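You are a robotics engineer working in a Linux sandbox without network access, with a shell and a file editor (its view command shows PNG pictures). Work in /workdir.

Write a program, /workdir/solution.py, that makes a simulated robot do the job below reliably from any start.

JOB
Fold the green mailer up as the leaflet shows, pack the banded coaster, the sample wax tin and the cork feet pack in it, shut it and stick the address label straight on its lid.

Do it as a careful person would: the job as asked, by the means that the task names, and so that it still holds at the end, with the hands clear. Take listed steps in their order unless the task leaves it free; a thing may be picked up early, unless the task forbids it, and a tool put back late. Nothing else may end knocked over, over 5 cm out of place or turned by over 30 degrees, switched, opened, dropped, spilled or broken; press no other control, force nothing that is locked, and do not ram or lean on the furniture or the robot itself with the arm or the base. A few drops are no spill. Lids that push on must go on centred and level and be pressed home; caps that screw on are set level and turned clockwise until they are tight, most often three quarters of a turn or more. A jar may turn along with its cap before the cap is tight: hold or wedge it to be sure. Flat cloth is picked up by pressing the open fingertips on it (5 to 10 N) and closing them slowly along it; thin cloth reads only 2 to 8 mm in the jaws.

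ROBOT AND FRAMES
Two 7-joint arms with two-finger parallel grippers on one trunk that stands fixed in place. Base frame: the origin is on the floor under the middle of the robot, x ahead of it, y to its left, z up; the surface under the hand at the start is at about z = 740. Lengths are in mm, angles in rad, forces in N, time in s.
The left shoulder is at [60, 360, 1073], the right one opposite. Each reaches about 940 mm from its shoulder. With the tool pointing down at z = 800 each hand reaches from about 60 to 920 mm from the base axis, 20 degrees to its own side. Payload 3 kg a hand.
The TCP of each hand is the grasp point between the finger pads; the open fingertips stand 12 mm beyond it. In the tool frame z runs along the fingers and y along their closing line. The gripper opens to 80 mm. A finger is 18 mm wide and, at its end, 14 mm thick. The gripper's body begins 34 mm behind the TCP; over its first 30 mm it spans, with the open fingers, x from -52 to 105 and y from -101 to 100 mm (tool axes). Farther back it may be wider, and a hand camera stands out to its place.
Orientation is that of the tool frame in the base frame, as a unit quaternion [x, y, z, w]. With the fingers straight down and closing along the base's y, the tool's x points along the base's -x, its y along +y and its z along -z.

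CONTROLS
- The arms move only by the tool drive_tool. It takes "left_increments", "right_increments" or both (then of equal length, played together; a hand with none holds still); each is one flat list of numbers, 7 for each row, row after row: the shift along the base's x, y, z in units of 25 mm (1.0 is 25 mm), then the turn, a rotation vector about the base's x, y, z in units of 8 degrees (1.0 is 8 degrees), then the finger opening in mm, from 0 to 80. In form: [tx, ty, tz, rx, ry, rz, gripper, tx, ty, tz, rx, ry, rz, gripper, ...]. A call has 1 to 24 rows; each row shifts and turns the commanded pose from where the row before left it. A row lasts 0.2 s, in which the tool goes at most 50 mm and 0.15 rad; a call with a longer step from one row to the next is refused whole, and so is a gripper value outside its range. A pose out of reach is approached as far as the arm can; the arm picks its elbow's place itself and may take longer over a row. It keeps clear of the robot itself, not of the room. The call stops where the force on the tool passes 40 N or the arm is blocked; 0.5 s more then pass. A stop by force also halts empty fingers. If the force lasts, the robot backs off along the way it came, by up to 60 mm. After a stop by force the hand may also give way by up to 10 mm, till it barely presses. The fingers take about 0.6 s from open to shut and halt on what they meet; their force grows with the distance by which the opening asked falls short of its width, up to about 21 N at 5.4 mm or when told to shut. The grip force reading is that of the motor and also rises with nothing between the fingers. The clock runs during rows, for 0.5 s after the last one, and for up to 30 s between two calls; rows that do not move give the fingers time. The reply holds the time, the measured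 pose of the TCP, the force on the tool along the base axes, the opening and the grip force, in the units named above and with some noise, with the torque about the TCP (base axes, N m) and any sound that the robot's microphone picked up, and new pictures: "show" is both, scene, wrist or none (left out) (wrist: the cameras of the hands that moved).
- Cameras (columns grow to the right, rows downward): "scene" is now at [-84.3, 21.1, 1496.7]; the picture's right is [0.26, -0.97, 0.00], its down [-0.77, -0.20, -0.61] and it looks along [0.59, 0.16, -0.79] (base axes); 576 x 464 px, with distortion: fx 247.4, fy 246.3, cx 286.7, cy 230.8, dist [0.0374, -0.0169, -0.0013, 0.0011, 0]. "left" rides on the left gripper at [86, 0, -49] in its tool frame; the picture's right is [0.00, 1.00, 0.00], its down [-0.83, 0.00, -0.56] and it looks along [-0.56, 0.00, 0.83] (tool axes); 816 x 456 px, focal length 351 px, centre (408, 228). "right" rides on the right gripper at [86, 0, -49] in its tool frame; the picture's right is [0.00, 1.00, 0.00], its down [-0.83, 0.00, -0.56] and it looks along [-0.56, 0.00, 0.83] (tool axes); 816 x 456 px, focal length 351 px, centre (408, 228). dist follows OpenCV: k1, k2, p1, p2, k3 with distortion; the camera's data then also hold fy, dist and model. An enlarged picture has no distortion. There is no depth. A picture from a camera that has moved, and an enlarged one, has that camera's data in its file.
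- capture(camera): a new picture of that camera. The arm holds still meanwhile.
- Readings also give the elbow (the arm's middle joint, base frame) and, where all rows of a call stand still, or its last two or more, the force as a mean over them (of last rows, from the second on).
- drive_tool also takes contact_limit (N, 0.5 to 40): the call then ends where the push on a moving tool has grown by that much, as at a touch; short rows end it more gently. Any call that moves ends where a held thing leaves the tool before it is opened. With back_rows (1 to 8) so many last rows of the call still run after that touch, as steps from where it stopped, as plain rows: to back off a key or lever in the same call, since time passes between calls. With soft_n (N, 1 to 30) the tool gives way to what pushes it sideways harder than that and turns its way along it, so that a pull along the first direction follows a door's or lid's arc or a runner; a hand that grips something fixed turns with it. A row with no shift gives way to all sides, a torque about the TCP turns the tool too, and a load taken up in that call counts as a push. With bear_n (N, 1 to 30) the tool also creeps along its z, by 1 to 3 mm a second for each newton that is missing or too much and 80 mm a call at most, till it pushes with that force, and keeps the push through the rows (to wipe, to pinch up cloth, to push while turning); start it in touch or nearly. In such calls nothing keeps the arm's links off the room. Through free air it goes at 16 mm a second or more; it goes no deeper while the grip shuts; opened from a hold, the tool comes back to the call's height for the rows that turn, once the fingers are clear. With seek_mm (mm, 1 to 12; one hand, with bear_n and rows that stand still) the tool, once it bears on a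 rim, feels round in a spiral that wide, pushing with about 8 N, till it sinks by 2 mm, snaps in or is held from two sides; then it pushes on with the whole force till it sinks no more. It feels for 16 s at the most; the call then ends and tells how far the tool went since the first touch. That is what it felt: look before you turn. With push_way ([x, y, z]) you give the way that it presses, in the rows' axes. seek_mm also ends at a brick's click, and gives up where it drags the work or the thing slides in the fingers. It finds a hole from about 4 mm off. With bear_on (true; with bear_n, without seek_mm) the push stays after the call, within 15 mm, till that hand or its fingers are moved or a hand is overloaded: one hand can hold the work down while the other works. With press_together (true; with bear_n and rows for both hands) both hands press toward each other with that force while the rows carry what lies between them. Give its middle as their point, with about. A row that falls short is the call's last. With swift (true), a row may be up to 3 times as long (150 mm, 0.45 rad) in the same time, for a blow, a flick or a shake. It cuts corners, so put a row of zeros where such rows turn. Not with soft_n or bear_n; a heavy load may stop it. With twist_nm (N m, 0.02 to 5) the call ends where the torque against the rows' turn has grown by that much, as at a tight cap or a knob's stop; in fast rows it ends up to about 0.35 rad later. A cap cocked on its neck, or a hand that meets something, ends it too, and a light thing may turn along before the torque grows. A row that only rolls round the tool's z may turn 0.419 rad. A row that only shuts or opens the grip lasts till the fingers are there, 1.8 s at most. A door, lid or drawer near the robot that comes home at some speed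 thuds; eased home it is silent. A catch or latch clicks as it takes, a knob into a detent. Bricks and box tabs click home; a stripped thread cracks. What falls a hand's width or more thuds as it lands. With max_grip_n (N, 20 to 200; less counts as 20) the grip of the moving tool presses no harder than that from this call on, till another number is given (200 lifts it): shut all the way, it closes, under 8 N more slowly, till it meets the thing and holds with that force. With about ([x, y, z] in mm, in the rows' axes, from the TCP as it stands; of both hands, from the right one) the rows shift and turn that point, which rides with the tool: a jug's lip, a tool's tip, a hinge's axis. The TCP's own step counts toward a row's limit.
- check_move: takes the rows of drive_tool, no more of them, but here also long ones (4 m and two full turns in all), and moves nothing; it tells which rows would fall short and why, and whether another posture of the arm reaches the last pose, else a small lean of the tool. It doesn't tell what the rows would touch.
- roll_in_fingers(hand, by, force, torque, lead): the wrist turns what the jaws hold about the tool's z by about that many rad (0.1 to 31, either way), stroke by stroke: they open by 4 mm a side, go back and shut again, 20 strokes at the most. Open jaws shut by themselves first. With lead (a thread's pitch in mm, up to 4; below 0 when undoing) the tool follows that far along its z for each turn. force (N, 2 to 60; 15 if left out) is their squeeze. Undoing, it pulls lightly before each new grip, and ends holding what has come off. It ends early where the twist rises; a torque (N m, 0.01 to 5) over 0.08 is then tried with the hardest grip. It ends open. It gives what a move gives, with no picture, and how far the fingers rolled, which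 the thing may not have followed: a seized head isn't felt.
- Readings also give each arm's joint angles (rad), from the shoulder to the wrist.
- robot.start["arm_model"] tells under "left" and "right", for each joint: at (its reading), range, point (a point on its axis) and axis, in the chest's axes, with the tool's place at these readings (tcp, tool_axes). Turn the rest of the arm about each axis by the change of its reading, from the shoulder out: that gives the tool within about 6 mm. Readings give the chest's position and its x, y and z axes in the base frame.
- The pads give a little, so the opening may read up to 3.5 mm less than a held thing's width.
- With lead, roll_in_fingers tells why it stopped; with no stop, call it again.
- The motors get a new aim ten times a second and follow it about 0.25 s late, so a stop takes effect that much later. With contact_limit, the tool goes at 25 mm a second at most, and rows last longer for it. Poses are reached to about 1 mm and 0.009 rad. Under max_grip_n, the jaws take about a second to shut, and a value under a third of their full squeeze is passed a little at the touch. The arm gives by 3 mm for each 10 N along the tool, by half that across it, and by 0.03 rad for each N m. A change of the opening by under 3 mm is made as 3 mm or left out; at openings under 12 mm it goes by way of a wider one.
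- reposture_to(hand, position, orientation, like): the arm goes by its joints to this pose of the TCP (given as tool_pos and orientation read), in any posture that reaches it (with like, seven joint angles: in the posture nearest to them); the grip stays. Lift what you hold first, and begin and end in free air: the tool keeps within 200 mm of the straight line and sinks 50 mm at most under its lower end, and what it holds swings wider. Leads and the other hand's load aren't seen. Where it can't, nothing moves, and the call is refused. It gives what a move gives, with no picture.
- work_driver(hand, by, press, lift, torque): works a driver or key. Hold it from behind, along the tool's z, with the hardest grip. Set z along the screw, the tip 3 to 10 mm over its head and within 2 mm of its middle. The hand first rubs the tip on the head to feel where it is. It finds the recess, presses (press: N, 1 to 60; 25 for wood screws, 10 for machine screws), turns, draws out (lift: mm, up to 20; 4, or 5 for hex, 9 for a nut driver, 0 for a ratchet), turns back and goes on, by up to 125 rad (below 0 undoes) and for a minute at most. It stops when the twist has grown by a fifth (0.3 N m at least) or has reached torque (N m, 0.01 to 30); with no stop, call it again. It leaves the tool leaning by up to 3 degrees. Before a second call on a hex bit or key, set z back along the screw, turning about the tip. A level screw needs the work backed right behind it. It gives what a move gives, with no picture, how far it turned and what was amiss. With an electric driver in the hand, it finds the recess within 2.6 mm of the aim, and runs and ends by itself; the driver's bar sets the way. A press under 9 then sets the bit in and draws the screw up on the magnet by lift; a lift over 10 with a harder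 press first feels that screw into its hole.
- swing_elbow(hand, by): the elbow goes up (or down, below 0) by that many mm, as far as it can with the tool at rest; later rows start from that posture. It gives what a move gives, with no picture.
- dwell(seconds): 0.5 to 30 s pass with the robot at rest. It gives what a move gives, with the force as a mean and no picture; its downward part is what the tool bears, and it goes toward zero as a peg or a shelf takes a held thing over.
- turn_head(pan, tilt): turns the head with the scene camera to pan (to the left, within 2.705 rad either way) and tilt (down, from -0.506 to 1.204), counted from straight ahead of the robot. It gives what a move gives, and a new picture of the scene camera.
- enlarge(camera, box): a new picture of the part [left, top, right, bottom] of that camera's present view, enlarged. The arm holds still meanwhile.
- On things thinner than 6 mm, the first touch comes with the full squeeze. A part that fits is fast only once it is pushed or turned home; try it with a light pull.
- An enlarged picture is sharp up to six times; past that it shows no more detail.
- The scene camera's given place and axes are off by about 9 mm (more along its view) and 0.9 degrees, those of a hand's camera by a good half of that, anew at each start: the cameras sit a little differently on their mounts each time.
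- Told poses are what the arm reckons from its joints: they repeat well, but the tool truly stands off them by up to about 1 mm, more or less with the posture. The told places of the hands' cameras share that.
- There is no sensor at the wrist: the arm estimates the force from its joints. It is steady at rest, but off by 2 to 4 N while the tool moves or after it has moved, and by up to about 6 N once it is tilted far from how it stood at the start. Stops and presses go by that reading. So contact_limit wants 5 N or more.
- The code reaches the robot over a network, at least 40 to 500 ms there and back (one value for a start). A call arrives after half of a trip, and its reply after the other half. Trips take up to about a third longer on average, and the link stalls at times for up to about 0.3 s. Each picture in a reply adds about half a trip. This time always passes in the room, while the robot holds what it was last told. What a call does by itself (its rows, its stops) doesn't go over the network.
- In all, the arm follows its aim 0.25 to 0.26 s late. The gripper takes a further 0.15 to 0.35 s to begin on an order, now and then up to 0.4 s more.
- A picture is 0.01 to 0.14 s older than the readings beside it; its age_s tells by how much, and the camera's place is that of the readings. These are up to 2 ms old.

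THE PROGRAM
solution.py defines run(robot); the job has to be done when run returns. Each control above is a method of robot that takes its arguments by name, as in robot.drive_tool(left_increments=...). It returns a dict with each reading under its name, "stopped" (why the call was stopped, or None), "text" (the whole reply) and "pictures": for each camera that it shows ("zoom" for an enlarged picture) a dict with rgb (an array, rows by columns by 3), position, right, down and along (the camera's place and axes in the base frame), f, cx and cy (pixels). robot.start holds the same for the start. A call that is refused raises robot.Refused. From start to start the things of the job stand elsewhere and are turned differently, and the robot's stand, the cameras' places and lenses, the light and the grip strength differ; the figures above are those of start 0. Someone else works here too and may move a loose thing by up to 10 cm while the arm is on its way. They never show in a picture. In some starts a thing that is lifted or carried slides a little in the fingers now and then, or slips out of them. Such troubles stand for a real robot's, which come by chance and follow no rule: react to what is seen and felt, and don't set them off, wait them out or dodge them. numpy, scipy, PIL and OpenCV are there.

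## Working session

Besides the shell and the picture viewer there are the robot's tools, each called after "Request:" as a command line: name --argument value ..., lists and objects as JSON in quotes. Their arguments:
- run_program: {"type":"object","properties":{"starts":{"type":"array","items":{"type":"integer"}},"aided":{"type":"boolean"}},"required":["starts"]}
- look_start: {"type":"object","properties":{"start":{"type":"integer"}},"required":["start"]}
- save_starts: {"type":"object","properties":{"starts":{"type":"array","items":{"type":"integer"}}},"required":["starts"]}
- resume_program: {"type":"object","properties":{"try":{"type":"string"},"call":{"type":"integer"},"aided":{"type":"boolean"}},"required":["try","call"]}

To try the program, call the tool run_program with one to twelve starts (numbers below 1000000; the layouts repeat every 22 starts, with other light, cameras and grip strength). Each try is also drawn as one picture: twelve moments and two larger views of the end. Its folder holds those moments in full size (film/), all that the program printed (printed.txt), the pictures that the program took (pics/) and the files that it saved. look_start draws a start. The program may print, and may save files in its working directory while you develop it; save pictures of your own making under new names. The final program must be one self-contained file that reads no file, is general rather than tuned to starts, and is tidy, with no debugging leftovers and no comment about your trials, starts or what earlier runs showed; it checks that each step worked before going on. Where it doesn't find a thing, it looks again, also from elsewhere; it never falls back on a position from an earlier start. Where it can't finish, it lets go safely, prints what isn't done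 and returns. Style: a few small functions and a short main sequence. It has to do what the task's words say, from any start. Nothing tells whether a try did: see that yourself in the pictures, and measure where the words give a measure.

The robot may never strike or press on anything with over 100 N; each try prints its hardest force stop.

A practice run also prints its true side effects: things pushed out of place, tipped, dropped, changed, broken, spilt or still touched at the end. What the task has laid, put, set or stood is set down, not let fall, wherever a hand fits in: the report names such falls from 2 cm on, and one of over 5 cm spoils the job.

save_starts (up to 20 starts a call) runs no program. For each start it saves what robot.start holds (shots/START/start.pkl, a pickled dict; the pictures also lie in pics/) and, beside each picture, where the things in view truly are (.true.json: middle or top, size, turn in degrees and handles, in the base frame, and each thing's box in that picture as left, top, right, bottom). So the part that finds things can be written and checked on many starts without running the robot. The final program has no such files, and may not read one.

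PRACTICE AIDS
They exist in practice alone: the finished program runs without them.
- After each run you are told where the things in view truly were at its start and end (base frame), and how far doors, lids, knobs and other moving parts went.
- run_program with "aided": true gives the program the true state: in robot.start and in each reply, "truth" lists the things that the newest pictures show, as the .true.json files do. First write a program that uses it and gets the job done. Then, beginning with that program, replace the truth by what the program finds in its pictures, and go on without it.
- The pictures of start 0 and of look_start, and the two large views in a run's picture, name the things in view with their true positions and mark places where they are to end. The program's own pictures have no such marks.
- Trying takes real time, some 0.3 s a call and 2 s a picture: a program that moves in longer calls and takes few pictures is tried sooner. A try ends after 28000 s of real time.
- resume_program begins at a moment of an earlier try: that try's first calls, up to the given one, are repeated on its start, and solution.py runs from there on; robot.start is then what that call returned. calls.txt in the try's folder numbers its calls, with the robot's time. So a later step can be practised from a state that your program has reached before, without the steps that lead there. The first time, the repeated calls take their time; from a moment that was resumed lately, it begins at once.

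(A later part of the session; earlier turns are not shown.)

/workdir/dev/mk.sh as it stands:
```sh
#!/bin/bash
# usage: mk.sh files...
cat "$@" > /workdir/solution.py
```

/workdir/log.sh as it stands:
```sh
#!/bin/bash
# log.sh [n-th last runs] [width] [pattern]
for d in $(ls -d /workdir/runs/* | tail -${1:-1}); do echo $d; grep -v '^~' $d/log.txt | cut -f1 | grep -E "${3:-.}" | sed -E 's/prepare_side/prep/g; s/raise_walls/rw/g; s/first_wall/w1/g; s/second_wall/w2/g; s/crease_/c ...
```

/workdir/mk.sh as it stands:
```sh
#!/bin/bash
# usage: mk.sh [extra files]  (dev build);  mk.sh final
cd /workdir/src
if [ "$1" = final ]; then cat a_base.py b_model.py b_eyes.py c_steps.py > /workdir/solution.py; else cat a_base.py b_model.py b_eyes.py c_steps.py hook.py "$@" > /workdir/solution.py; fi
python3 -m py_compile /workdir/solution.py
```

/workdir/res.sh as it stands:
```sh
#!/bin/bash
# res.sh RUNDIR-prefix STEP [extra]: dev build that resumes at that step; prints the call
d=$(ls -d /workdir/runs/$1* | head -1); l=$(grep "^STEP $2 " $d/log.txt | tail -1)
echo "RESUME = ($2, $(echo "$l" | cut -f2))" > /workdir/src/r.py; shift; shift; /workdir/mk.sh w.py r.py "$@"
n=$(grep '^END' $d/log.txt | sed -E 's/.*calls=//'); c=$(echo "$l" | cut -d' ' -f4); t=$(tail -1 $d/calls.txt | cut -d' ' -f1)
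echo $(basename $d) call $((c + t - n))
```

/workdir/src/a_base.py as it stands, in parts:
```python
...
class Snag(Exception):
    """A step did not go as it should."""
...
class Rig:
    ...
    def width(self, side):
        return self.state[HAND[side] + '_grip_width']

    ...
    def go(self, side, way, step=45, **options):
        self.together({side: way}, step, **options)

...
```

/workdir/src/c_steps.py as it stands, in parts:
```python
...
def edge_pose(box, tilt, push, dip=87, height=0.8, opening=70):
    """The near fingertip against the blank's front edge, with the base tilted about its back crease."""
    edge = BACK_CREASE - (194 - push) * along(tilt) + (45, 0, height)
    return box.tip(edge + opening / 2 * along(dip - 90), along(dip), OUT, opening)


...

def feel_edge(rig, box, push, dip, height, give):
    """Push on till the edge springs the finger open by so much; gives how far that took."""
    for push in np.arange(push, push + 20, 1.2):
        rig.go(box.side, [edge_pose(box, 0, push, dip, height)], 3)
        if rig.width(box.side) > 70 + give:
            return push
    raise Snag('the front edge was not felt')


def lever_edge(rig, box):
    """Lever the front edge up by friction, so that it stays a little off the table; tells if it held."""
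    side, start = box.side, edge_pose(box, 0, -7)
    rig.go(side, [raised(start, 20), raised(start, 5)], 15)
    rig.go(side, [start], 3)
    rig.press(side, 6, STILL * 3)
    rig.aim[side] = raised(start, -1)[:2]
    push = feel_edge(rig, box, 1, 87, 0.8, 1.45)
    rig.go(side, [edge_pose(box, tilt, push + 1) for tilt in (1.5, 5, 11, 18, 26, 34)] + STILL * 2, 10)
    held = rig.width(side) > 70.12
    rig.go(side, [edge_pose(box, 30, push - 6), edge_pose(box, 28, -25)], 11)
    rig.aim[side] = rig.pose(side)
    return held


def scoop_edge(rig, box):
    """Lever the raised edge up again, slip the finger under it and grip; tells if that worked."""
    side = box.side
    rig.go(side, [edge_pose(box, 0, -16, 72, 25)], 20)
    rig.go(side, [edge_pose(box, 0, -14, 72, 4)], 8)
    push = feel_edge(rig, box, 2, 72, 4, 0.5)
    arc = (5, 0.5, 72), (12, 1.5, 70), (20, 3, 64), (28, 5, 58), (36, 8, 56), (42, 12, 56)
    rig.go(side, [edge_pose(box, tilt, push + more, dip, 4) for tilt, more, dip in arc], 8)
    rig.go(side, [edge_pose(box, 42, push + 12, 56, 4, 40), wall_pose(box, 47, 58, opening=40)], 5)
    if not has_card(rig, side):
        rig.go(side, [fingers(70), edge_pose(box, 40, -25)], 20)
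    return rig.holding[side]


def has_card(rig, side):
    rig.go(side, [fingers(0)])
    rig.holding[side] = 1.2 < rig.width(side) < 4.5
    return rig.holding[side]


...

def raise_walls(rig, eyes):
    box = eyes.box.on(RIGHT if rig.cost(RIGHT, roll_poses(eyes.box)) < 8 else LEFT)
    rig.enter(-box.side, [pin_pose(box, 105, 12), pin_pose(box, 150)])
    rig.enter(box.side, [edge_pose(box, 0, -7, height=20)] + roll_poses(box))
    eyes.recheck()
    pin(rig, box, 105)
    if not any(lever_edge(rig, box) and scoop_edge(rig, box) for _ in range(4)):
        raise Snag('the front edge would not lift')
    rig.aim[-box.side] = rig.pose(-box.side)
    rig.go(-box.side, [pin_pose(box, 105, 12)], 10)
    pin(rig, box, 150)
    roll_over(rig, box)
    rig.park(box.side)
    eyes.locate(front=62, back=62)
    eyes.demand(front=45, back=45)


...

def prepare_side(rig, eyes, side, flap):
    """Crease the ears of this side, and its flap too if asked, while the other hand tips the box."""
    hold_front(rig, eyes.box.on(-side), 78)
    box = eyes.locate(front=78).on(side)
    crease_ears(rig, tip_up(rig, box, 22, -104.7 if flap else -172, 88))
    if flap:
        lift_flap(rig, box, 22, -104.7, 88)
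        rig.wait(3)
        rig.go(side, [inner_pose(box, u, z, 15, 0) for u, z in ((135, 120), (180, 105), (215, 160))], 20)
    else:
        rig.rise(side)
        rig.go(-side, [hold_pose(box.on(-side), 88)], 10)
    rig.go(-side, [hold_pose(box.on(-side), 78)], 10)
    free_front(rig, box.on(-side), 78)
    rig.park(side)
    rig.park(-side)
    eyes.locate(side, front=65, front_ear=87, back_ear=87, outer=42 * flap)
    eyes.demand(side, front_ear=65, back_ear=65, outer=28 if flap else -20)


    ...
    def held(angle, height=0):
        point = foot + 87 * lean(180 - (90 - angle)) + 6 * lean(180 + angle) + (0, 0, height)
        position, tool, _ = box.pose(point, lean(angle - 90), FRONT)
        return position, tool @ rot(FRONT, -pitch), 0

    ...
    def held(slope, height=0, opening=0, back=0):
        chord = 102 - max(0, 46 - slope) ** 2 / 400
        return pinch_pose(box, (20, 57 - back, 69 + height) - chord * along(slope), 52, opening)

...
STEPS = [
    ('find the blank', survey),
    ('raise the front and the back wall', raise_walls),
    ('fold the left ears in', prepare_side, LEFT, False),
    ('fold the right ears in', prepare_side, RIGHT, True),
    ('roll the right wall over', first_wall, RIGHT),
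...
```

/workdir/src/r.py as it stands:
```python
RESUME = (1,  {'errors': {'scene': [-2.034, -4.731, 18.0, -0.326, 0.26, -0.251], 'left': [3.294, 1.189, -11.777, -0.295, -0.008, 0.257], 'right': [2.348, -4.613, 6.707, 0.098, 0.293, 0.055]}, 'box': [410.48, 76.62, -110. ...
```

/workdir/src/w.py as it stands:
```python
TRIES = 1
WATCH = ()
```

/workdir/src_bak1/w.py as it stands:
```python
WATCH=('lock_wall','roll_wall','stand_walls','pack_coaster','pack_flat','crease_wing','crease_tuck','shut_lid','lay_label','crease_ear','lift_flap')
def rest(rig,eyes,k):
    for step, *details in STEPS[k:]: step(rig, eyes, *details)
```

```bash
cd /workdir; for d in $(ls -d runs/* | tail -3); do echo $d; grep -E '^~.*<genexpr>' $d/log.txt | cut -f1 | sed -E 's/.*>:([0-9]+) +L \[(.*)\] ([0-9.]+) R \[(.*)\] ([0-9.]+).*/\3|\5/; s/0\.0\|//; s/\|0\.0//' | tr '\n' ' '; echo; done; grep -E '^~.*<genexpr>' runs/123_start0/log.txt | cut -f1 | cut -d' ' -f1,3- | head -40
```

```text
runs/123_start0
69.9 69.9 69.6 70.3 70.7 71.0 71.4 71.8 69.9 69.9 69.9 69.9 69.6 70.3 70.7 70.7 71.4 71.8 72.2 69.9 69.9 69.9 69.9 69.9 69.9 69.9 69.9 70.3 70.7 71.0 41.1 5.2 70.3 70.3 70.7 70.7 70.7 70.7 70.7 70.7 70.7 70.7 70.7 70.7 70.7 70.7 70.7 70.7 70.7 71.0 71.0 71.0 71.0 
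runs/123_start10
69.9 69.9 69.9 70.8 70.5 70.8 70.8 71.0 71.3 71.3 71.6 71.6 69.9 69.9 69.9 69.9 69.9 69.9 69.9 69.9 69.9 70.5 70.5 70.8 70.8 40.6 4.9 69.9 69.9 69.9 69.9 69.9 70.2 70.2 70.2 70.2 70.2 70.5 70.8 71.0 71.3 71.6 70.2 69.9 69.9 69.9 69.9 69.9 69.9 69.9 69.9 69.9 69.9 69.9 69.9 69.9 69.9 69.9 69.9 69.9 69.9 69.9 69.9 
runs/123_start6
69.9 69.9 69.9 70.4 70.6 70.8 71.1 71.3 71.5 71.8 69.9 69.9 69.9 69.9 69.9 69.9 69.9 69.9 70.4 70.6 70.4 40.5 2.8 
~43  L [0 0 0] 69.9 R [ 3 -9 27] 0.0 
~44  L [0 0 0] 69.9 R [ 2 -8 26] 0.0 
~45  L [1 0 5] 69.6 R [ 2 -8 26] 0.0 
~46  L [-3 -4  5] 70.3 R [ 3 -8 27] 0.0 
~47  L [-1 -6  3] 70.7 R [ 2 -8 26] 0.0 
~48  L [-1 -7  3] 71.0 R [ 2 -7 26] 0.0 
~49  L [-1 -8  3] 71.4 R [ 1 -5 25] 0.0 
~50  L [  0 -10   3] 71.8 R [ 0 -4 27] 0.0 
~51  L [0 0 0] 69.9 R [ 0  0 25] 0.0 
~52  L [ 2  0 -1] 69.9 R [ 0  0 25] 0.0 
~53  L [ 1 -1  0] 69.9 R [ 1 -1 28] 0.0 
~54  L [0 0 0] 69.9 R [ 1 -1 27] 0.0 
~55  L [0 1 7] 69.6 R [ 1 -1 27] 0.0 
~56  L [-1 -2  3] 70.3 R [ 1 -1 27] 0.0 
~57  L [ 0 -3  5] 70.7 R [ 1  0 27] 0.0 
~58  L [ 1 -4  2] 70.7 R [ 1  0 27] 0.0 
~59  L [ 1 -7  2] 71.4 R [ 1  0 27] 0.0 
~60  L [ 0 -8  2] 71.8 R [ 1  0 27] 0.0 
~61  L [ 0 -9  3] 72.2 R [ 0  2 26] 0.0 
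~62  L [0 0 0] 69.9 R [-1  2 26] 0.0 
~63  L [ 2  0 -1] 69.9 R [-2  2 26] 0.0 
~64  L [1 0 1] 69.9 R [-1  1 27] 0.0 
~65  L [1 0 1] 69.9 R [-2  1 26] 0.0 
~66  L [1 0 0] 69.9 R [-1  1 27] 0.0 
~67  L [1 0 1] 69.9 R [-2  1 27] 0.0 
~68  L [1 0 1] 69.9 R [-2  1 27] 0.0 
~69  L [2 0 0] 69.9 R [-2  1 27] 0.0 
~70  L [ 1 -1  1] 70.3 R [-2  1 26] 0.0 
~71  L [ 1 -3  1] 70.7 R [-1  1 26] 0.0 
~72  L [ 1 -5 -1] 71.0 R [-3  6 26] 0.0 
~73  L [ 2 -4 -2] 41.1 R [-2  6 28] 0.0 
~74  L [ 1 -6  0] 5.2 R [-3  7 26] 0.0 
~75  L [ 1 -1 -1] 70.3 R [-2  1 26] 0.0 
~76  L [ 0  0 -1] 70.3 R [-2  2 26] 0.0 
~77  L [1 0 1] 70.7 R [-1  1 27] 0.0 
~78  L [0 1 6] 70.7 R [-1  2 26] 0.0 
~79  L [-1 -3  3] 70.7 R [-2  2 26] 0.0 
~80  L [ 1 -3  3] 70.7 R [-2  2 26] 0.0 
~81  L [ 1 -3  3] 70.7 R [-2  2 26] 0.0 
~82  L [ 1 -3  2] 70.7 R [-1  2 26] 0.0 
```

```bash
cd /workdir; python3 - <<'EOF'
p='src/c_steps.py'; s=open(p).read()
s=s.replace('''        if rig.width(box.side) > 70 + give:
            return push
    raise Snag('the front edge was not felt')
''','''        if rig.width(box.side) > 70 + give:
            break
    return push
''')
s=s.replace("np.arange(push, push + 20, 1.2)","np.arange(1, 17, 1.2)").replace("def feel_edge(rig, box, push, dip","def feel_edge(rig, box, dip").replace("feel_edge(rig, box, 1, 87","feel_edge(rig, box, 87").replace("feel_edge(rig, box, 2, 72","feel_edge(rig, box, 72")
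s=s.replace('''so that it stays a little off the table; tells if it held."""''','''so that it stays a little off the table."""''')
s=s.replace('''    held = rig.width(side) > 70.12
''','').replace('''    return held
''','')
s=s.replace('''    if not any(lever_edge(rig, box) and scoop_edge(rig, box) for _ in range(4)):
        raise Snag('the front edge would not lift')
''','''    for _ in range(5):
        lever_edge(rig, box)
        if scoop_edge(rig, box):
            break
    else:
        raise Snag('the front edge would not lift')
''')
s=s.replace("1.2 < rig.width(side) < 4.5","1.2 < rig.width(side) < 8")
s=s.replace('''    rig.go(side, [edge_pose(box, 0, -16, 72, 25)], 20)
''','''    rig.go(side, [edge_pose(box, 0, -16, 72, 25)], 20)
''')
open(p,'w').write(s)
EOF
cat > src/t.py <<'EOF'
del STEPS[2:]
EOF
./res.sh 123_start0 1 t.py
```

```text
123_start0 call 33
```

```bash
cd /workdir; ./mk.sh w.py
```

```text
(no output)
```

Request:
run_program --starts '[0,6,10]' --aided true

```text
start 0: the program ran to its end; ended at 135 s after 78 calls; force stops 1, the hardest at 40 N; side effects: pk box front is still touched; picture: runs/124_start0/film.png
truly, at the start (base frame, mm): green mailer middle [469.0, 180.0, 741.0], turned -64.0 degrees; banded coaster middle [320.0, 432.0, 791.0], turned -90.0 degrees; green mailer inside top [473.0, 182.0, 743.0], turned -64.0 degrees; sample wax tin middle [639.0, 539.0, 748.0], turned -21.0 degrees; cork feet pack middle [426.0, 489.0, 748.0], turned -139.0 degrees; address label middle [408.0, -210.0, 815.0], turned -100.0 degrees; green mailer right outer wall middle [530.0, 57.0, 741.0], turned to 0.0 degrees (shut 90.0, open 0.0); green mailer right front ear middle [440.0, 22.0, 741.0],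 turned to -0.0 degrees (shut 90.0, open 0.0); green mailer right wall top middle [546.0, 24.0, 741.0], turned to 0.0 degrees (shut 90.0, open 0.0); green mailer left inner wall middle [376.0, 368.0, 741.0], turned to 0.0 degrees (shut 90.0, open 0.0); coaster stand middle [320.0, 432.0, 748.0], turned -54.0 degrees; green mailer right inner wall middle [562.0, -9.0, 741.0], turned to 0.0 degrees (shut 90.0, open 0.0); green mailer left wall top middle [392.0, 336.0, 741.0], turned to 0.0 degrees (shut 90.0, open 0.0); green mailer left back ear middle [498.0, 338.0, 741.0], turned to 0.0 degrees (shut 90.0, open 0.0); green mailer front wall middle [382.0, 137.0, 741.0], turned to 0.0 degrees (shut 90.0, open 0.0); green mailer left outer wall middle [408.0, 303.0, 741.0], turned to 0.0 degrees (shut 90.0, open 0.0)
truly, at the end (base frame, mm): green mailer middle [537.0, 215.0, 805.0], turned -64.0 degrees; banded coaster middle [320.0, 432.0, 791.0], turned -90.0 degrees; green mailer inside top [539.0, 216.0, 801.0], turned -64.0 degrees; sample wax tin middle [639.0, 539.0, 748.0], turned -21.0 degrees; cork feet pack middle [426.0, 489.0, 748.0], turned -139.0 degrees; address label middle [408.0, -210.0, 815.0], turned -100.0 degrees; green mailer front wall middle [561.0, 227.0, 863.0], turned to 105.6 degrees (shut 90.0, open 0.0); green mailer left front ear middle [504.0, 342.0, 863.0], turned to -0.0 degrees (shut 90.0, open 0.0); green mailer left outer wall middle [477.0, 339.0, 805.0], turned to 0.3 degrees (shut 90.0, open 0.0); green mailer back wall middle [572.0, 233.0, 741.0], turned to 84.8 degrees (shut 90.0, open 0.0); green mailer lid middle [659.0, 275.0, 741.0], turned to 0.0 degrees (shut 90.0, open 0.0); green mailer left wall top middle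 [461.0, 372.0, 805.0], turned to -0.0 degrees (shut 90.0, open 0.0); green mailer left lid wing middle [608.0, 380.0, 742.0], turned to 0.7 degrees (shut 90.0, open 0.0); green mailer right front ear middle [617.0, 111.0, 863.0], turned to -0.0 degrees (shut 90.0, open 0.0); green mailer left inner wall middle [445.0, 405.0, 805.0], turned to -0.0 degrees (shut 90.0, open 0.0); green mailer right outer wall middle [597.0, 92.0, 805.0], turned to -0.1 degrees (shut 90.0, open 0.0)
truly, parts that move: green mailer right outer wall turns from 90 (shut) to 0 (open) degrees: 0 at the start, -0.1 to 1.6 on the way, -0.1 at the end; green mailer right front ear turns from 90 (shut) to 0 (open) degrees: -0 at the start, -0 to -0 on the way, -0 at the end; green mailer right wall top turns from 90 (shut) to 0 (open) degrees: 0 at the start, 0 to 0 on the way, -0 at the end; green mailer left inner wall turns from 90 (shut) to 0 (open) degrees: 0 at the start, 0 to 0 on the way, -0 at the end; green mailer right inner wall turns from 90 (shut) to 0 (open) degrees: 0 at the start, 0 to 0 on the way, -0 at the end; green mailer left wall top turns from 90 (shut) to 0 (open) degrees: 0 at the start, 0 to 0 on the way, -0 at the end; green mailer left back ear turns from 90 (shut) to 0 (open) degrees: 0 at the start, 0 to 0.4 on the way, 0.4 at the end; green mailer front wall turns from 90 (shut) to 0 (open) degrees: 0 at the start, -0.1 to 105.6 on the way, 105.6 at the end

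start 6: the program ran to its end; ended at 294 s after 147 calls; force stops 0; side effects: none; picture: runs/124_start6/film.png
truly, at the start (base frame, mm): green mailer middle [411.0, 77.0, 741.0], turned -110.0 degrees; banded coaster middle [441.0, 392.0, 791.0], turned 0.0 degrees; green mailer inside top [414.0, 76.0, 743.0], turned -110.0 degrees; sample wax tin middle [311.0, 281.0, 748.0], turned 62.0 degrees; cork feet pack middle [730.0, 258.0, 748.0], turned -16.0 degrees; address label middle [445.0, -346.0, 815.0], turned -95.0 degrees; coaster stand middle [441.0, 392.0, 748.0], turned -77.0 degrees; green mailer left inner wall middle [483.0, 275.0, 741.0], turned to 0.0 degrees (shut 90.0, open 0.0); green mailer right outer wall middle [363.0, -51.0, 741.0], turned to 0.0 degrees (shut 90.0, open 0.0); green mailer right back ear middle [457.0, -77.0, 741.0], turned to 0.0 degrees (shut 90.0, open 0.0); green mailer left wall top middle [470.0, 240.0, 741.0], turned to 0.0 degrees (shut 90.0, open 0.0); green mailer right wall top middle [351.0, -86.0, 741.0], turned to 0.0 degrees (shut 90.0, open 0.0); green mailer right inner wall middle [338.0, -120.0, 741.0], turned to 0.0 degrees (shut 90.0, open 0.0); green mailer back wall middle [502.0, 44.0, 741.0], turned to -0.0 degrees (shut 90.0, open 0.0); green mailer right front ear middle [276.0, -11.0, 741.0], turned to -0.0 degrees (shut 90.0, open 0.0); green mailer left outer wall middle [458.0, 206.0, 741.0], turned to 0.0 degrees (shut 90.0, open 0.0)
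truly, at the end (base frame, mm): green mailer middle [390.0, 83.0, 741.0], turned -110.0 degrees; banded coaster middle [441.0, 392.0, 791.0], turned 0.0 degrees; green mailer inside top [393.0, 81.0, 743.0], turned -110.0 degrees; sample wax tin middle [311.0, 281.0, 748.0], turned 62.0 degrees; cork feet pack middle [730.0, 258.0, 748.0], turned -16.0 degrees; address label middle [445.0, -346.0, 815.0], turned -95.0 degrees; small gauge middle [457.0, 748.0, 768.0], turned -90.0 degrees; coaster stand middle [441.0, 392.0, 748.0], turned -77.0 degrees; label feeder middle [471.0, -348.0, 777.0], turned -95.0 degrees
truly, parts that move: green mailer left inner wall turns from 90 (shut) to 0 (open) degrees: 0 at the start, 0 to 0 on the way, -0 at the end; green mailer right outer wall turns from 90 (shut) to 0 (open) degrees: 0 at the start, -1.9 to 2.3 on the way, 0.1 at the end; green mailer right back ear turns from 90 (shut) to 0 (open) degrees: 0 at the start, -0.1 to 155.9 on the way, 88.9 at the end; green mailer left wall top turns from 90 (shut) to 0 (open) degrees: 0 at the start, 0 to 0 on the way, 0 at the end; green mailer right wall top turns from 90 (shut) to 0 (open) degrees: 0 at the start, 0 to 16.9 on the way, 2.1 at the end; green mailer right inner wall turns from 90 (shut) to 0 (open) degrees: 0 at the start, -1.4 to 13.8 on the way, -1.4 at the end; green mailer back wall turns from 90 (shut) to 0 (open) degrees: -0 at the start, -0 to 136.7 on the way, 66.8 at the end; green mailer right front ear turns from 90 (shut) to 0 (open) degrees: -0 at the start, -0 to 2.3 on the way, 2.2 at the end

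start 10: the program ran to its end; ended at 133 s after 82 calls; force stops 0; side effects: none; picture: runs/124_start10/film.png
truly, at the start (base frame, mm): green mailer middle [556.0, -48.0, 741.0], turned -72.0 degrees; banded coaster middle [490.0, 275.0, 791.0], turned -90.0 degrees; green mailer inside top [560.0, -47.0, 743.0], turned -72.0 degrees; sample wax tin middle [720.0, 340.0, 748.0], turned 175.0 degrees; cork feet pack middle [725.0, 265.0, 748.0], turned -153.0 degrees; address label middle [527.0, -386.0, 815.0], turned -78.0 degrees; coaster stand middle [490.0, 275.0, 748.0], turned -84.0 degrees; green mailer left inner wall middle [492.0, 152.0, 741.0], turned to 0.0 degrees (shut 90.0, open 0.0); green mailer right front ear middle [504.0, -200.0, 741.0], turned to -0.0 degrees (shut 90.0, open 0.0); green mailer left wall top middle [503.0, 117.0, 741.0], turned to 0.0 degrees (shut 90.0, open 0.0); label feeder middle [552.0, -380.0, 777.0], turned -78.0 degrees; green mailer right outer wall middle [598.0, -179.0, 741.0], turned to 0.0 degrees (shut 90.0, open 0.0); green mailer right wall top middle [609.0, -214.0, 741.0], turned to 0.0 degrees (shut 90.0, open 0.0); green mailer right inner wall middle [620.0, -248.0, 741.0], turned to 0.0 degrees (shut 90.0, open 0.0); green mailer left outer wall middle [515.0, 82.0, 741.0], turned to 0.0 degrees (shut 90.0, open 0.0); green mailer left back ear middle [609.0, 104.0, 741.0], turned to 0.0 degrees (shut 90.0, open 0.0)
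truly, at the end (base frame, mm): green mailer middle [630.0, -24.0, 763.0], turned -74.0 degrees; banded coaster middle [490.0, 275.0, 791.0], turned -90.0 degrees; sample wax tin middle [720.0, 340.0, 748.0], turned 175.0 degrees; cork feet pack middle [725.0, 265.0, 748.0], turned -153.0 degrees; address label middle [527.0, -386.0, 815.0], turned -78.0 degrees; green mailer front wall middle [573.0, -40.0, 818.0], turned to 72.3 degrees (shut 90.0, open 0.0); green mailer back wall middle [720.0, 2.0, 742.0], turned to 19.2 degrees (shut 90.0, open 0.0); green mailer left outer wall middle [592.0, 108.0, 763.0], turned to 0.6 degrees (shut 90.0, open 0.0); green mailer left front ear middle [536.0, 83.0, 817.0], turned to -1.0 degrees (shut 90.0, open 0.0); green mailer left back ear middle [683.0, 126.0, 742.0], turned to 0.8 degrees (shut 90.0, open 0.0); green mailer left wall top middle [582.0, 143.0, 764.0], turned to -0.0 degrees (shut 90.0, open 0.0); green mailer lid middle [812.0, 29.0, 742.0], turned to 0.1 degrees (shut 90.0, open 0.0); green mailer left inner wall middle [572.0, 178.0, 764.0], turned to -0.0 degrees (shut 90.0, open 0.0); green mailer left lid wing middle [780.0, 142.0, 742.0], turned to 0.9 degrees (shut 90.0, open 0.0); green mailer right front ear middle [608.0, -164.0, 817.0], turned to -0.9 degrees (shut 90.0, open 0.0); green mailer right outer wall middle [668.0, -155.0, 763.0], turned to 0.5 degrees (shut 90.0, open 0.0)
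truly, parts that move: green mailer left inner wall turns from 90 (shut) to 0 (open) degrees: 0 at the start, 0 to 0 on the way, -0 at the end; green mailer right front ear turns from 90 (shut) to 0 (open) degrees: -0 at the start, -0.9 to -0 on the way, -0.9 at the end; green mailer left wall top turns from 90 (shut) to 0 (open) degrees: 0 at the start, 0 to 0 on the way, -0 at the end; green mailer right outer wall turns from 90 (shut) to 0 (open) degrees: 0 at the start, 0 to 2.5 on the way, 0.5 at the end; green mailer right wall top turns from 90 (shut) to 0 (open) degrees: 0 at the start, 0 to 0 on the way, -0 at the end; green mailer right inner wall turns from 90 (shut) to 0 (open) degrees: 0 at the start, 0 to 0 on the way, -0 at the end; green mailer left outer wall turns from 90 (shut) to 0 (open) degrees: 0 at the start, 0 to 1.2 on the way, 0.6 at the end; green mailer left back ear turns from 90 (shut) to 0 (open) degrees: 0 at the start, 0 to 0.8 on the way, 0.8 at the end
```

```bash
cd /workdir; ./log.sh 3 210
```

```text
/workdir/runs/124_start0
STEP 0 call 7 t=16 survey 
@32 survey locate at [489.55, 184.24, -64.03] err [ 5.2 20.3 -0. ] mis 0 
STEP 1 call 33 t=57 rw 
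@37 rw locate at [468.69, 180.1, -63.66] err [-0.6 -0.1 -0.1] mis 0 
#69 NOTE rw/roll_over:6 ['stopped (right hand): the force on the tool passed its limit at 40 N (the readings are from after the stop); the commanded pose is now the measured one']
#74 NOTE rw/roll_over:19 ['stopped in row 13 (left hand): the held thing left the tool; the commanded pose is now the measured one']
#74 rw/roll_over:19 | BW=85 FW=106 | [537, 215, 805] -64.0 85 L [ 1 -2  3] 0.0 R [0 2 0] 0.0 
SNAG 77 a move was stopped: stopped in row 13 (left hand): the held thing left the tool; the commanded pose is now the measured one | BW=85 FW=106 | [537, 215, 805] -64.0 85 L [ 1 -2  3] 0.0 R [0 2 0] 0.0
END t=134 calls=78
/workdir/runs/124_start10
STEP 0 call 5 t=15 survey 
@30 survey locate at [554.76, -67.16, -73.2] err [17.8 -7.1 -1.2] mis 0 
STEP 1 call 31 t=52 rw 
@35 rw locate at [556.07, -49.09, -72.31] err [ 0.8 -0.4 -0.1] mis 0 
#78 NOTE rw/roll_over:23 ['stopped in row 2 (left hand): the held thing left the tool; the commanded pose is now the measured one']
#78 rw/roll_over:23 | BW=19 FW=72 | [626, -25, 744] -74.0 2 L [-1 -2 -1] 0.0 R [2 0 1] 0.0 
SNAG 81 a move was stopped: stopped in row 2 (left hand): the held thing left the tool; the commanded pose is now the measured one | BW=19 FW=72 | [629, -24, 762] -74.0 19 L [-1 -2 -1] 0.0 R [2 0 1] 0.0
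END t=132 calls=82
/workdir/runs/124_start6
STEP 0 call 4 t=14 survey 
@29 survey locate at [405.85, 77.01, -110.05] err [ 1.7 -4.8 -0.1] mis 320 
STEP 1 call 30 t=50 rw 
@34 rw locate at [410.29, 76.35, -110.14] err [ 0.7 -0.1 -0.1] mis 0 
@81 rw locate at [410.44, 72.3, -110.71] err [ 0.9 -0.3  0.3] mis 0 FW=62 BW=64 
STEP 2 call 82 t=153 prep 
@86 prep locate at [411.46, 71.06, -110.63] err [ 0.9  0.8 -0.1] mis 0 FW77 BW63 
@106 prep locate at [414.91, 68.76, -110.14] err [ 1.2  0.3 -0.1] mis 0 FW=61 BW=63 
STEP 3 call 107 t=211 prep 
@111 prep locate at [417.29, 69.45, -110.29] err [ 1.5 -0.2  0.1] mis 0 FW77 BW63 LFE86 
#143 NOTE prep:15 ['left hand out of reach, approached as far as the arm can: row 2 (row 2: joint 5, 6 at its end (1 is at the shoulder); short by 8.0 mm and 0.0 rad)']
@144 prep locate at [389.22, 82.33, -110.06] err [ 0.9 -0.5 -0.1] mis 201 FW=63 BW=66 
SNAG 146 the outer is not folded far enough |  | [390, 83, 741] -110.0 0 L [-1  1 -1] 36.3 R [1 2 0] 0.0
END t=292 calls=147
```

```bash
cd /workdir; for d in 124_start0 124_start10; do echo $d; grep -E 'scoop_edge:(7|8|9|10)|roll_over|raise_walls:1|pin:' runs/$d/log.txt | sed 's/raise_walls/rw/' | cut -c1-230 | tail -19; done; grep -E 'prepare_side' runs/124_start6/log.txt | tail -36 | sed 's/prepare_side/p/' | cut -c1-220
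```

```text
124_start0
~41 rw/pin:1  L [2 0 0] 69.9 R [0 2 1] 0.0 	 [2.103, -1.002, -1.913, 2.705, -1.667, 0.942, 0.506] [0.241, 1.285, 0.717, 1.251, 0.084, 0.681, 1.522]
~42 rw/pin:2  L [2 0 0] 69.9 R [ 2 -8 28] 0.0 	 [2.103, -1.002, -1.913, 2.705, -1.667, 0.942, 0.506] [0.241, 1.29, 0.717, 1.246, 0.087, 0.681, 1.515]
~60 rw/scoop_edge:7  L [ 2 -5 -1] 71.0 R [ 0  5 27] 0.0 	 [1.841, -0.721, -1.374, 2.812, -1.689, 1.117, 0.651] [0.255, 1.297, 0.709, 1.213, 0.087, 0.703, 1.525]
~61 rw/scoop_edge:8  L [-1 -6  0] 41.1 R [-1  4 27] 0.0 	 [1.868, -0.716, -1.403, 2.815, -1.681, 1.093, 0.66] [0.253, 1.295, 0.712, 1.22, 0.087, 0.696, 1.52]
~62 rw/scoop_edge:9  L [-1 -6  0] 5.2 R [-1  6 27] 0.0 	 [1.871, -0.714, -1.41, 2.815, -1.688, 1.089, 0.667] [0.257, 1.297, 0.709, 1.21, 0.087, 0.71, 1.527]
~63 rw:13  L [-1 -6  0] 4.8 R [2 8 6] 0.0 	 [1.868, -0.716, -1.407, 2.817, -1.688, 1.087, 0.654] [0.244, 1.269, 0.703, 1.26, 0.091, 0.686, 1.525]
~64 rw/pin:1  L [ 0 -3  2] 3.0 R [  2 -17  31] 0.0 	 [1.869, -0.712, -1.403, 2.815, -1.682, 1.093, 0.654] [0.365, 1.421, 0.681, 0.895, 0.087, 0.846, 1.531]
~65 rw/pin:2  L [-1 -3  2] 3.0 R [  0 -13  28] 0.0 	 [1.869, -0.712, -1.403, 2.815, -1.682, 1.093, 0.654] [0.363, 1.419, 0.681, 0.899, 0.087, 0.843, 1.529]
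~66 rw/roll_over:3  L [10 -7  0] 4.4 R [-4 -3 25] 0.0 	 [1.752, -0.918, -1.452, 2.59, -1.297, 1.084, 0.086] [0.38, 1.435, 0.674, 0.853, 0.086, 0.878, 1.543]
~67 rw/roll_over:5  L [ 1 -4  6] 4.4 R [ 1  1 -1] 0.0 	 [1.744, -0.92, -1.443, 2.59, -1.292, 1.089, 0.082] [0.127, 1.066, 0.702, 1.127, 0.152, 1.028, 1.534]
~68 rw/roll_over:6  L [ 2 -5  7] 4.4 R [0 2 0] 0.0 	 [1.744, -0.918, -1.443, 2.592, -1.292, 1.089, 0.082] [0.141, 0.934, 0.749, 0.955, 0.145, 1.276, 1.682]
#69 NOTE rw/roll_over:6 ['stopped (right hand): the force on the tool passed its limit at 40 N (the readings are from after the stop); the commanded pose is now the measured one']
~69 rw/roll_over:6  L [-1 -4  4] 3.7 R [-2 -1  0] 2.6 	 [1.74, -0.922, -1.436, 2.588, -1.283, 1.094, 0.068] [0.002, 0.939, 0.855, 1.072, 0.086, 1.281, 1.574]
~70 rw/roll_over:7  L [1 0 0] 2.6 R [-1 -2  0] 0.0 	 [1.778, -1.03, -1.477, 2.505, -1.035, 1.196, -0.084] [0.0, 0.937, 0.857, 1.075, 0.089, 1.278, 1.576]
~71 rw/roll_over:8  L [ 1 -2  3] 2.6 R [-1 -3  1] 0.0 	 [1.799, -1.023, -1.517, 2.506, -1.056, 1.169, -0.079] [0.0, 0.939, 0.857, 1.075, 0.089, 1.279, 1.576]
~72 rw/roll_over:10  L [ 3 -3  6] 8.1 R [-1 -2  0] 0.0 	 [2.028, -1.15, -1.744, 2.002, -0.815, 1.41, -0.415] [0.002, 0.939, 0.855, 1.073, 0.089, 1.279, 1.576]
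~73 rw/roll_over:18  L [ 1 -1  5] 8.5 R [-1 -2  0] 0.0 	 [2.058, -1.161, -1.777, 1.96, -0.834, 1.407, -0.435] [0.002, 0.939, 0.855, 1.073, 0.089, 1.279, 1.576]
#74 NOTE rw/roll_over:19 ['stopped in row 13 (left hand): the held thing left the tool; the commanded pose is now the measured one']
#74 rw/roll_over:19 | BW=85 FW=106 | [537, 215, 805] -64.0 85 L [ 1 -2  3] 0.0 R [0 2 0] 0.0 	 [2.063, -1.169, -1.796, 1.962, -0.85, 1.388, -0.435] [-0.003, 0.932, 0.857, 1.087, 0.091, 1.267, 1.574]
124_start10
~39 rw/pin:1  L [1 0 0] 69.9 R [ 1 -2  0] 0.0 	 [-0.244, 1.009, 1.042, 2.087, -1.304, 0.901, 0.346] [-0.414, 1.306, 0.944, 1.576, -0.307, 0.703, 1.574]
~40 rw/pin:2  L [1 0 1] 69.9 R [  1 -13  27] 0.0 	 [-0.244, 1.009, 1.042, 2.087, -1.304, 0.901, 0.346] [-0.414, 1.311, 0.944, 1.573, -0.302, 0.703, 1.564]
~63 rw/scoop_edge:7  L [ 2 -7 -1] 70.8 R [ 1 -1 28] 0.0 	 [-0.204, 0.623, 1.073, 2.161, -1.478, 1.014, 0.546] [-0.4, 1.311, 0.939, 1.552, -0.297, 0.717, 1.569]
~64 rw/scoop_edge:8  L [ 1 -3 -3] 40.3 R [ 1 -1 27] 0.0 	 [-0.195, 0.634, 1.072, 2.168, -1.459, 1.009, 0.548] [-0.4, 1.309, 0.939, 1.552, -0.297, 0.719, 1.569]
~65 rw/scoop_edge:9  L [ 0 -8 -1] 4.3 R [ 0  2 26] 0.0 	 [-0.199, 0.634, 1.077, 2.169, -1.45, 1.007, 0.541] [-0.393, 1.309, 0.935, 1.541, -0.295, 0.735, 1.576]
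~66 rw:13  L [ -4 -10   0] 4.1 R [3 9 4] 0.0 	 [-0.204, 0.632, 1.082, 2.173, -1.447, 1.002, 0.524] [-0.41, 1.295, 0.941, 1.576, -0.291, 0.716, 1.56]
~67 rw/pin:1  L [ 4  5 -2] 2.6 R [ -1 -17  31] 0.0 	 [-0.187, 0.639, 1.063, 2.159, -1.464, 1.019, 0.545] [-0.302, 1.367, 0.929, 1.351, -0.258, 0.805, 1.534]
~68 rw/pin:2  L [ 4  5 -1] 2.6 R [ -1 -15  27] 0.0 	 [-0.188, 0.637, 1.063, 2.159, -1.464, 1.019, 0.545] [-0.302, 1.367, 0.929, 1.351, -0.257, 0.803, 1.534]
~69 rw/roll_over:3  L [  0 -10 -11] 3.8 R [-2  8 28] 0.0 	 [-0.391, 0.787, 1.178, 1.951, -1.051, 1.026, 0.012] [-0.264, 1.368, 0.909, 1.281, -0.253, 0.864, 1.56]
~70 rw/roll_over:5  L [ 0 -2  0] 2.6 R [ 0 -2 -4] 0.0 	 [-0.391, 0.777, 1.176, 1.948, -1.056, 1.028, 0.026] [-0.494, 1.129, 1.028, 1.344, -0.171, 1.087, 1.52]
~71 rw/roll_over:6  L [ 1 -1  0] 2.6 R [ 0 -3 -2] 0.0 	 [-0.391, 0.777, 1.176, 1.951, -1.056, 1.026, 0.028] [-0.504, 0.981, 1.148, 1.204, -0.127, 1.321, 1.641]
~72 rw/roll_over:6  L [1 0 0] 2.6 R [2 0 1] 0.0 	 [-0.391, 0.777, 1.176, 1.95, -1.056, 1.028, 0.028] [-2.44, 1.349, 2.283, 2.503, -0.857, 1.772, -0.066]
~73 rw/roll_over:7  L [ 0 -1  1] 2.6 R [2 1 1] 0.0 	 [-0.431, 0.911, 1.248, 1.857, -0.829, 1.157, -0.138] [-2.44, 1.349, 2.283, 2.503, -0.855, 1.773, -0.066]
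~74 rw/roll_over:8  L [-1 -2  2] 2.6 R [2 1 1] 0.0 	 [-0.41, 0.929, 1.213, 1.857, -0.845, 1.133, -0.131] [-2.44, 1.349, 2.283, 2.503, -0.855, 1.773, -0.066]
~75 rw/roll_over:10  L [-4 -9 10] 7.8 R [2 0 0] 0.0 	 [-0.216, 1.22, 1.093, 1.223, -0.646, 1.477, -0.506] [-2.44, 1.349, 2.283, 2.503, -0.855, 1.773, -0.066]
~76 rw/roll_over:10  L [ 0 -6  7] 8.4 R [3 0 0] 0.0 	 [-0.204, 1.232, 1.084, 1.194, -0.646, 1.485, -0.517] [-2.44, 1.349, 2.283, 2.503, -0.855, 1.773, -0.066]
~77 rw/roll_over:19  L [ 0 -7  4] 8.7 R [2 0 0] 0.0 	 [-0.195, 1.253, 1.063, 1.192, -0.656, 1.461, -0.529] [-2.44, 1.349, 2.283, 2.503, -0.855, 1.773, -0.066]
#78 NOTE rw/roll_over:23 ['stopped in row 2 (left hand): the held thing left the tool; the commanded pose is now the measured one']
#78 rw/roll_over:23 | BW=19 FW=72 | [626, -25, 744] -74.0 2 L [-1 -2 -1] 0.0 R [2 0 1] 0.0 	 [-0.22, 1.215, 1.07, 1.262, -0.665, 1.424, -0.499] [-2.44, 1.351, 2.283, 2.503, -0.855, 1.773, -0.066]
STEP 3 call 107 t=211 p 	 {'errors': {'scene': [-2.223, -4.18, 17.741, -0.303, 0.267, -0.25], 'left': [2.964, 0.979, -11.747, -0.318, 0.002, 0.257], 'right': [2.469, -4.502, 6.726, 0.115, 0.299, 0.056]}, 'box': [414.91, 
~108 p/hold_front:2  L [-1  1  1] 0.0 R [-1  1 -1] 36.3 	 [-1.433, 1.225, 2.279, 2.693, -0.979, 1.424, -0.534] [-2.436, 1.349, 2.283, 2.501, -0.855, 1.777, -0.07]
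~109 p/hold_front:2  L [-1  1  1] 49.9 R [-1 -1  0] 36.3 	 [-1.62, 0.346, 1.99, 2.904, -1.112, 0.36, -0.508] [-2.436, 1.349, 2.285, 2.501, -0.855, 1.777, -0.07]
~110 p/hold_front:3  L [-1  1  1] 49.9 R [-1 -3 -2] 36.3 	 [-2.171, -0.271, 2.723, 2.882, -0.311, -0.204, -1.031] [-2.436, 1.349, 2.283, 2.501, -0.855, 1.777, -0.07]
~111 p/hold_front:4  L [-2  2  6] 2.8 R [ 0 -3 -1] 36.3 	 [-2.159, -0.267, 2.712, 2.883, -0.307, -0.209, -1.037] [-2.436, 1.349, 2.283, 2.501, -0.855, 1.777, -0.07]
@111 p locate at [417.29, 69.45, -110.29] err [ 1.5 -0.2  0.1] mis 0 FW77 BW63 LFE86 
~114 p/tip_up:1  L [0 1 6] 2.8 R [ 0 -1 -1] 36.3 	 [-2.702, -0.492, 2.857, 2.374, -2.105, -0.567, 0.438] [-2.436, 1.349, 2.283, 2.501, -0.855, 1.777, -0.07]
~115 p/crease_ears:14  L [1 2 5] 2.8 R [ 1  1 -1] 36.3 	 [-2.705, -0.492, 2.859, 2.377, -2.101, -0.567, 0.435] [-0.696, 1.011, 2.005, 2.293, -0.864, 1.52, 1.031]
~116 p/crease_ears:14  L [0 1 6] 2.8 R [-1 -2  1] 0.0 	 [-2.705, -0.492, 2.859, 2.375, -2.101, -0.567, 0.435] [-0.668, 1.026, 1.794, 2.421, -1.025, 1.339, 1.068]
~117 p/crease_ears:15  L [0 1 5] 2.8 R [ 3  0 -1] 0.0 	 [-2.71, -0.49, 2.861, 2.382, -2.091, -0.564, 0.426] [-0.419, 1.086, 1.381, 2.227, -1.255, 1.176, 1.019]
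~119 p/crease_ears:15  L [-1  1  8] 2.8 R [ 0  1 -1] 0.0 	 [-2.71, -0.49, 2.861, 2.382, -2.091, -0.564, 0.426] [-0.71, 1.014, 1.688, 2.388, -1.082, 1.283, 0.958]
~120 p/crease_ears:16  L [-1  1  9] 2.8 R [-2 -2  2] 0.0 	 [-2.709, -0.49, 2.859, 2.382, -2.091, -0.564, 0.426] [-0.963, 1.134, 1.503, 2.48, -1.611, 1.178, 0.237]
~121 p/crease_ears:17  L [-1  1  8] 2.8 R [1 1 0] 0.0 	 [-2.707, -0.49, 2.857, 2.382, -2.089, -0.564, 0.428] [-0.438, 1.145, 1.361, 2.124, -1.436, 1.278, 1.646]
~123 p/crease_ears:17  L [-1  0  8] 2.8 R [ 1 -1 -1] 0.0 	 [-2.707, -0.49, 2.857, 2.382, -2.089, -0.565, 0.426] [-0.632, 1.056, 1.66, 2.283, -1.253, 1.4, 1.653]
~124 p/lift_flap:7  L [-1  1  7] 2.8 R [1 1 0] 0.0 	 [-2.707, -0.49, 2.857, 2.382, -2.091, -0.565, 0.426] [-0.679, 1.0, 1.908, 2.152, -1.059, 1.59, 1.566]
~125 p/lift_flap:7  L [-1  0  8] 2.8 R [-1  0  0] 0.0 	 [-2.707, -0.49, 2.857, 2.382, -2.091, -0.565, 0.426] [-1.684, 1.075, 2.398, 2.731, -0.644, 1.255, 1.536]
~126 p/lift_flap:7  L [0 0 6] 2.8 R [0 0 1] 0.0 	 [-2.707, -0.49, 2.857, 2.382, -2.089, -0.565, 0.426] [-1.679, 0.871, 2.087, 2.918, -0.916, 0.86, 1.587]
~127 p/lift_flap:8  L [-1  0  7] 2.8 R [ 1  0 -1] 0.0 	 [-2.705, -0.49, 2.855, 2.382, -2.091, -0.564, 0.428] [-1.374, 0.325, 1.735, 2.922, -0.88, 0.283, 1.56]
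~128 p/lift_flap:10  L [-4  0  5] 2.8 R [7 0 2] 0.0 	 [-2.698, -0.489, 2.848, 2.382, -2.098, -0.559, 0.438] [-1.396, 0.339, 1.749, 2.923, -0.901, 0.227, 1.573]
~129 p/lift_flap:10  L [-3  1  5] 2.8 R [ 1  0 -3] 0.0 	 [-2.719, -0.496, 2.861, 2.382, -2.08, -0.574, 0.408] [-1.478, 0.428, 1.848, 2.913, -0.92, 0.274, 1.595]
~130 p/lift_flap:10  L [-1  1  4] 2.8 R [0 0 0] 0.0 	 [-2.513, -0.485, 2.731, 2.374, -2.135, -0.529, 0.55] [-1.429, 0.414, 1.831, 2.892, -0.892, 0.271, 1.597]
~131 p/lift_flap:10  L [-1  0  1] 2.8 R [ 0  0 -1] 0.0 	 [-2.25, -0.508, 2.566, 2.347, -2.215, -0.492, 0.749] [-1.281, 0.337, 1.721, 2.866, -0.836, 0.202, 1.585]
~132 p/lift_flap:10  L [-2 -1  9] 2.5 R [1 0 0] 0.0 	 [-1.981, -0.578, 2.403, 2.297, -2.323, -0.494, 0.991] [-0.862, 0.239, 1.363, 2.824, -0.726, 0.091, 1.546]
~133 p/lift_flap:10  L [-3  0  8] 2.5 R [ 1  0 -1] 0.0 	 [-1.976, -0.579, 2.4, 2.297, -2.325, -0.496, 0.995] [-0.801, 0.26, 1.361, 2.766, -0.689, 0.145, 1.557]
~134 p/lift_flap:10  L [-3 -1 11] 2.5 R [ 1 -1  1] 0.0 	 [-1.974, -0.581, 2.4, 2.295, -2.325, -0.496, 0.997] [-0.703, 0.269, 1.299, 2.721, -0.672, 0.168, 1.567]
~135 p/lift_flap:10  L [-1  0  7] 2.5 R [ 1  0 -1] 0.0 	 [-1.974, -0.581, 2.4, 2.295, -2.325, -0.496, 0.995] [-0.59, 0.283, 1.213, 2.679, -0.672, 0.183, 1.587]
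~137 p:8  L [-2  0  7] 2.5 R [ 0  1 -1] 0.0 	 [-1.974, -0.581, 2.4, 2.295, -2.323, -0.496, 0.995] [-1.639, 0.559, 1.99, 2.944, -0.895, 0.401, 1.55]
~138 p:12  L [1 1 8] 2.8 R [-1  0 -1] 0.0 	 [-2.15, -0.379, 2.59, 2.489, -2.232, -0.18, 0.827] [-1.639, 0.56, 1.988, 2.944, -0.895, 0.401, 1.55]
~139 p/free_front:1  L [-2  1  0] 36.3 R [-1  0  0] 0.0 	 [-2.155, -0.377, 2.594, 2.491, -2.227, -0.18, 0.819] [-1.637, 0.56, 1.988, 2.943, -0.894, 0.401, 1.55]
~140 p/free_front:2  L [-1  2 -1] 36.3 R [-1  0  0] 0.0 	 [-1.438, -0.271, 1.904, 2.503, -2.55, -0.396, 1.19] [-1.637, 0.56, 1.988, 2.943, -0.894, 0.403, 1.55]
~141 p:14  L [ 0  1 -1] 36.3 R [-1  1 -2] 0.0 	 [-1.454, -0.276, 1.915, 2.498, -2.543, -0.405, 1.18] [-1.726, 1.021, 2.402, 2.765, -0.621, 1.052, 1.504]
~142 p:14  L [ 0  1 -1] 36.3 R [ 0  0 -1] 0.0 	 [-1.454, -0.276, 1.915, 2.498, -2.543, -0.405, 1.18] [-2.44, 1.347, 2.281, 2.499, -0.853, 1.775, -0.072]
#143 NOTE p:15 ['left hand out of reach, approached as far as the arm can: row 2 (row 2: joint 5, 6 at its end (1 is at the shoulder); short by 8.0 mm and 0.0 rad)']
~143 p:15  L [-1  1 -1] 36.3 R [-1  0 -1] 0.0 	 [-0.812, -0.204, 1.328, 2.429, -2.854, -0.567, 1.52] [-2.438, 1.346, 2.283, 2.499, -0.853, 1.775, -0.07]
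~144 p:15  L [-1  1 -1] 36.3 R [1 2 0] 0.0 	 [-2.442, 1.346, 2.283, 2.499, -0.852, 1.773, -0.072] [-2.438, 1.346, 2.283, 2.499, -0.853, 1.775, -0.07]
@144 p locate at [389.22, 82.33, -110.06] err [ 0.9 -0.5 -0.1] mis 201 FW=63 BW=66 
```

View /workdir/runs/124_start0/film.png

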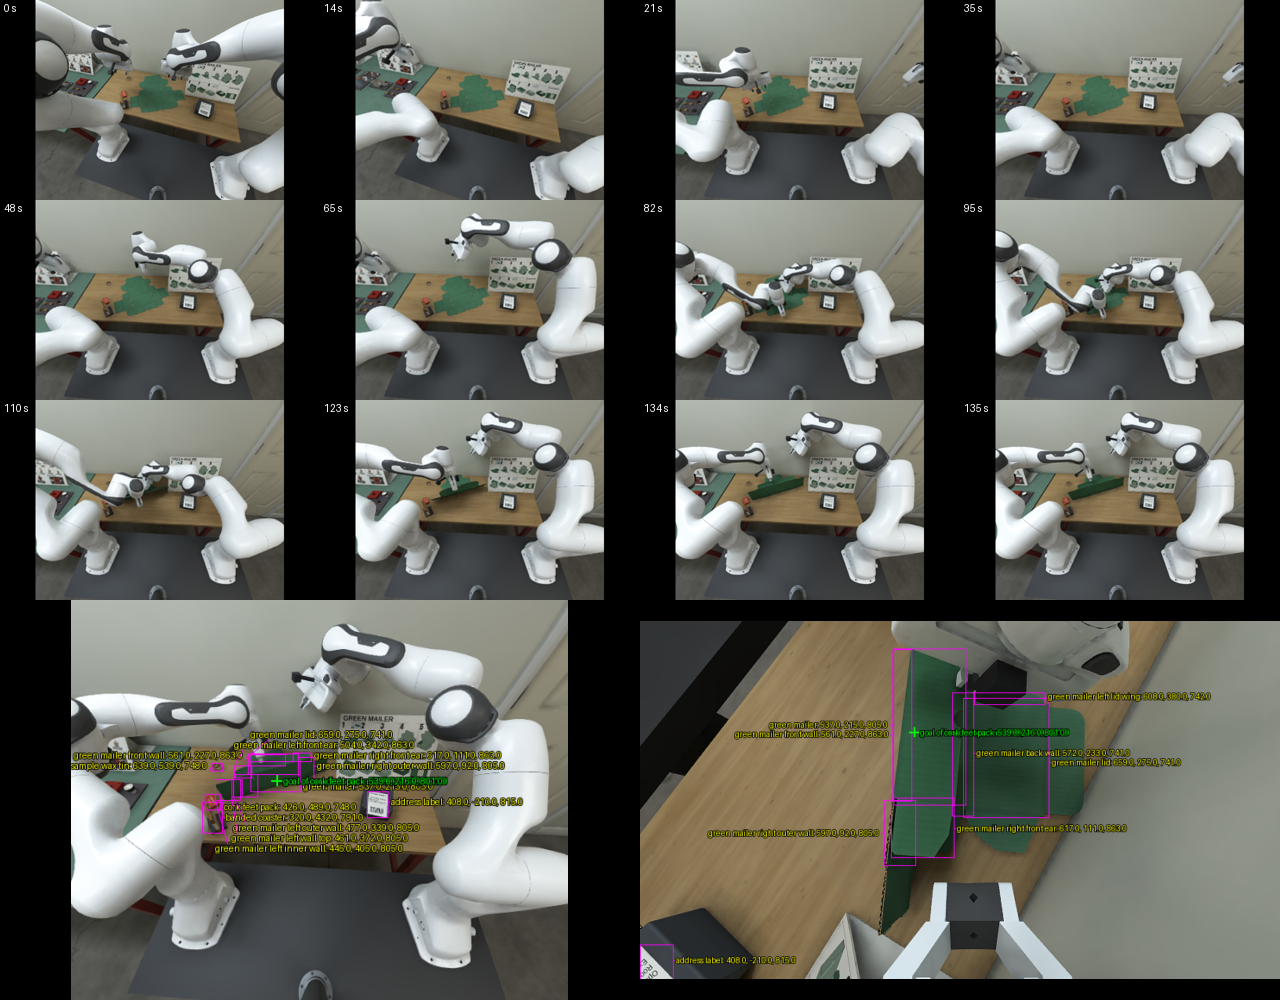

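```bash
cd /workdir; cat > src/t.py <<'EOF'
del STEPS[2:]
WATCH = ('roll_over', 'pin', 'has_card')
ZOOM = ('roll_over:7', 'roll_over:8', 'has_card')
EOF
./res.sh 124_start10 1 t.py
```

```text
124_start10 call 31
```

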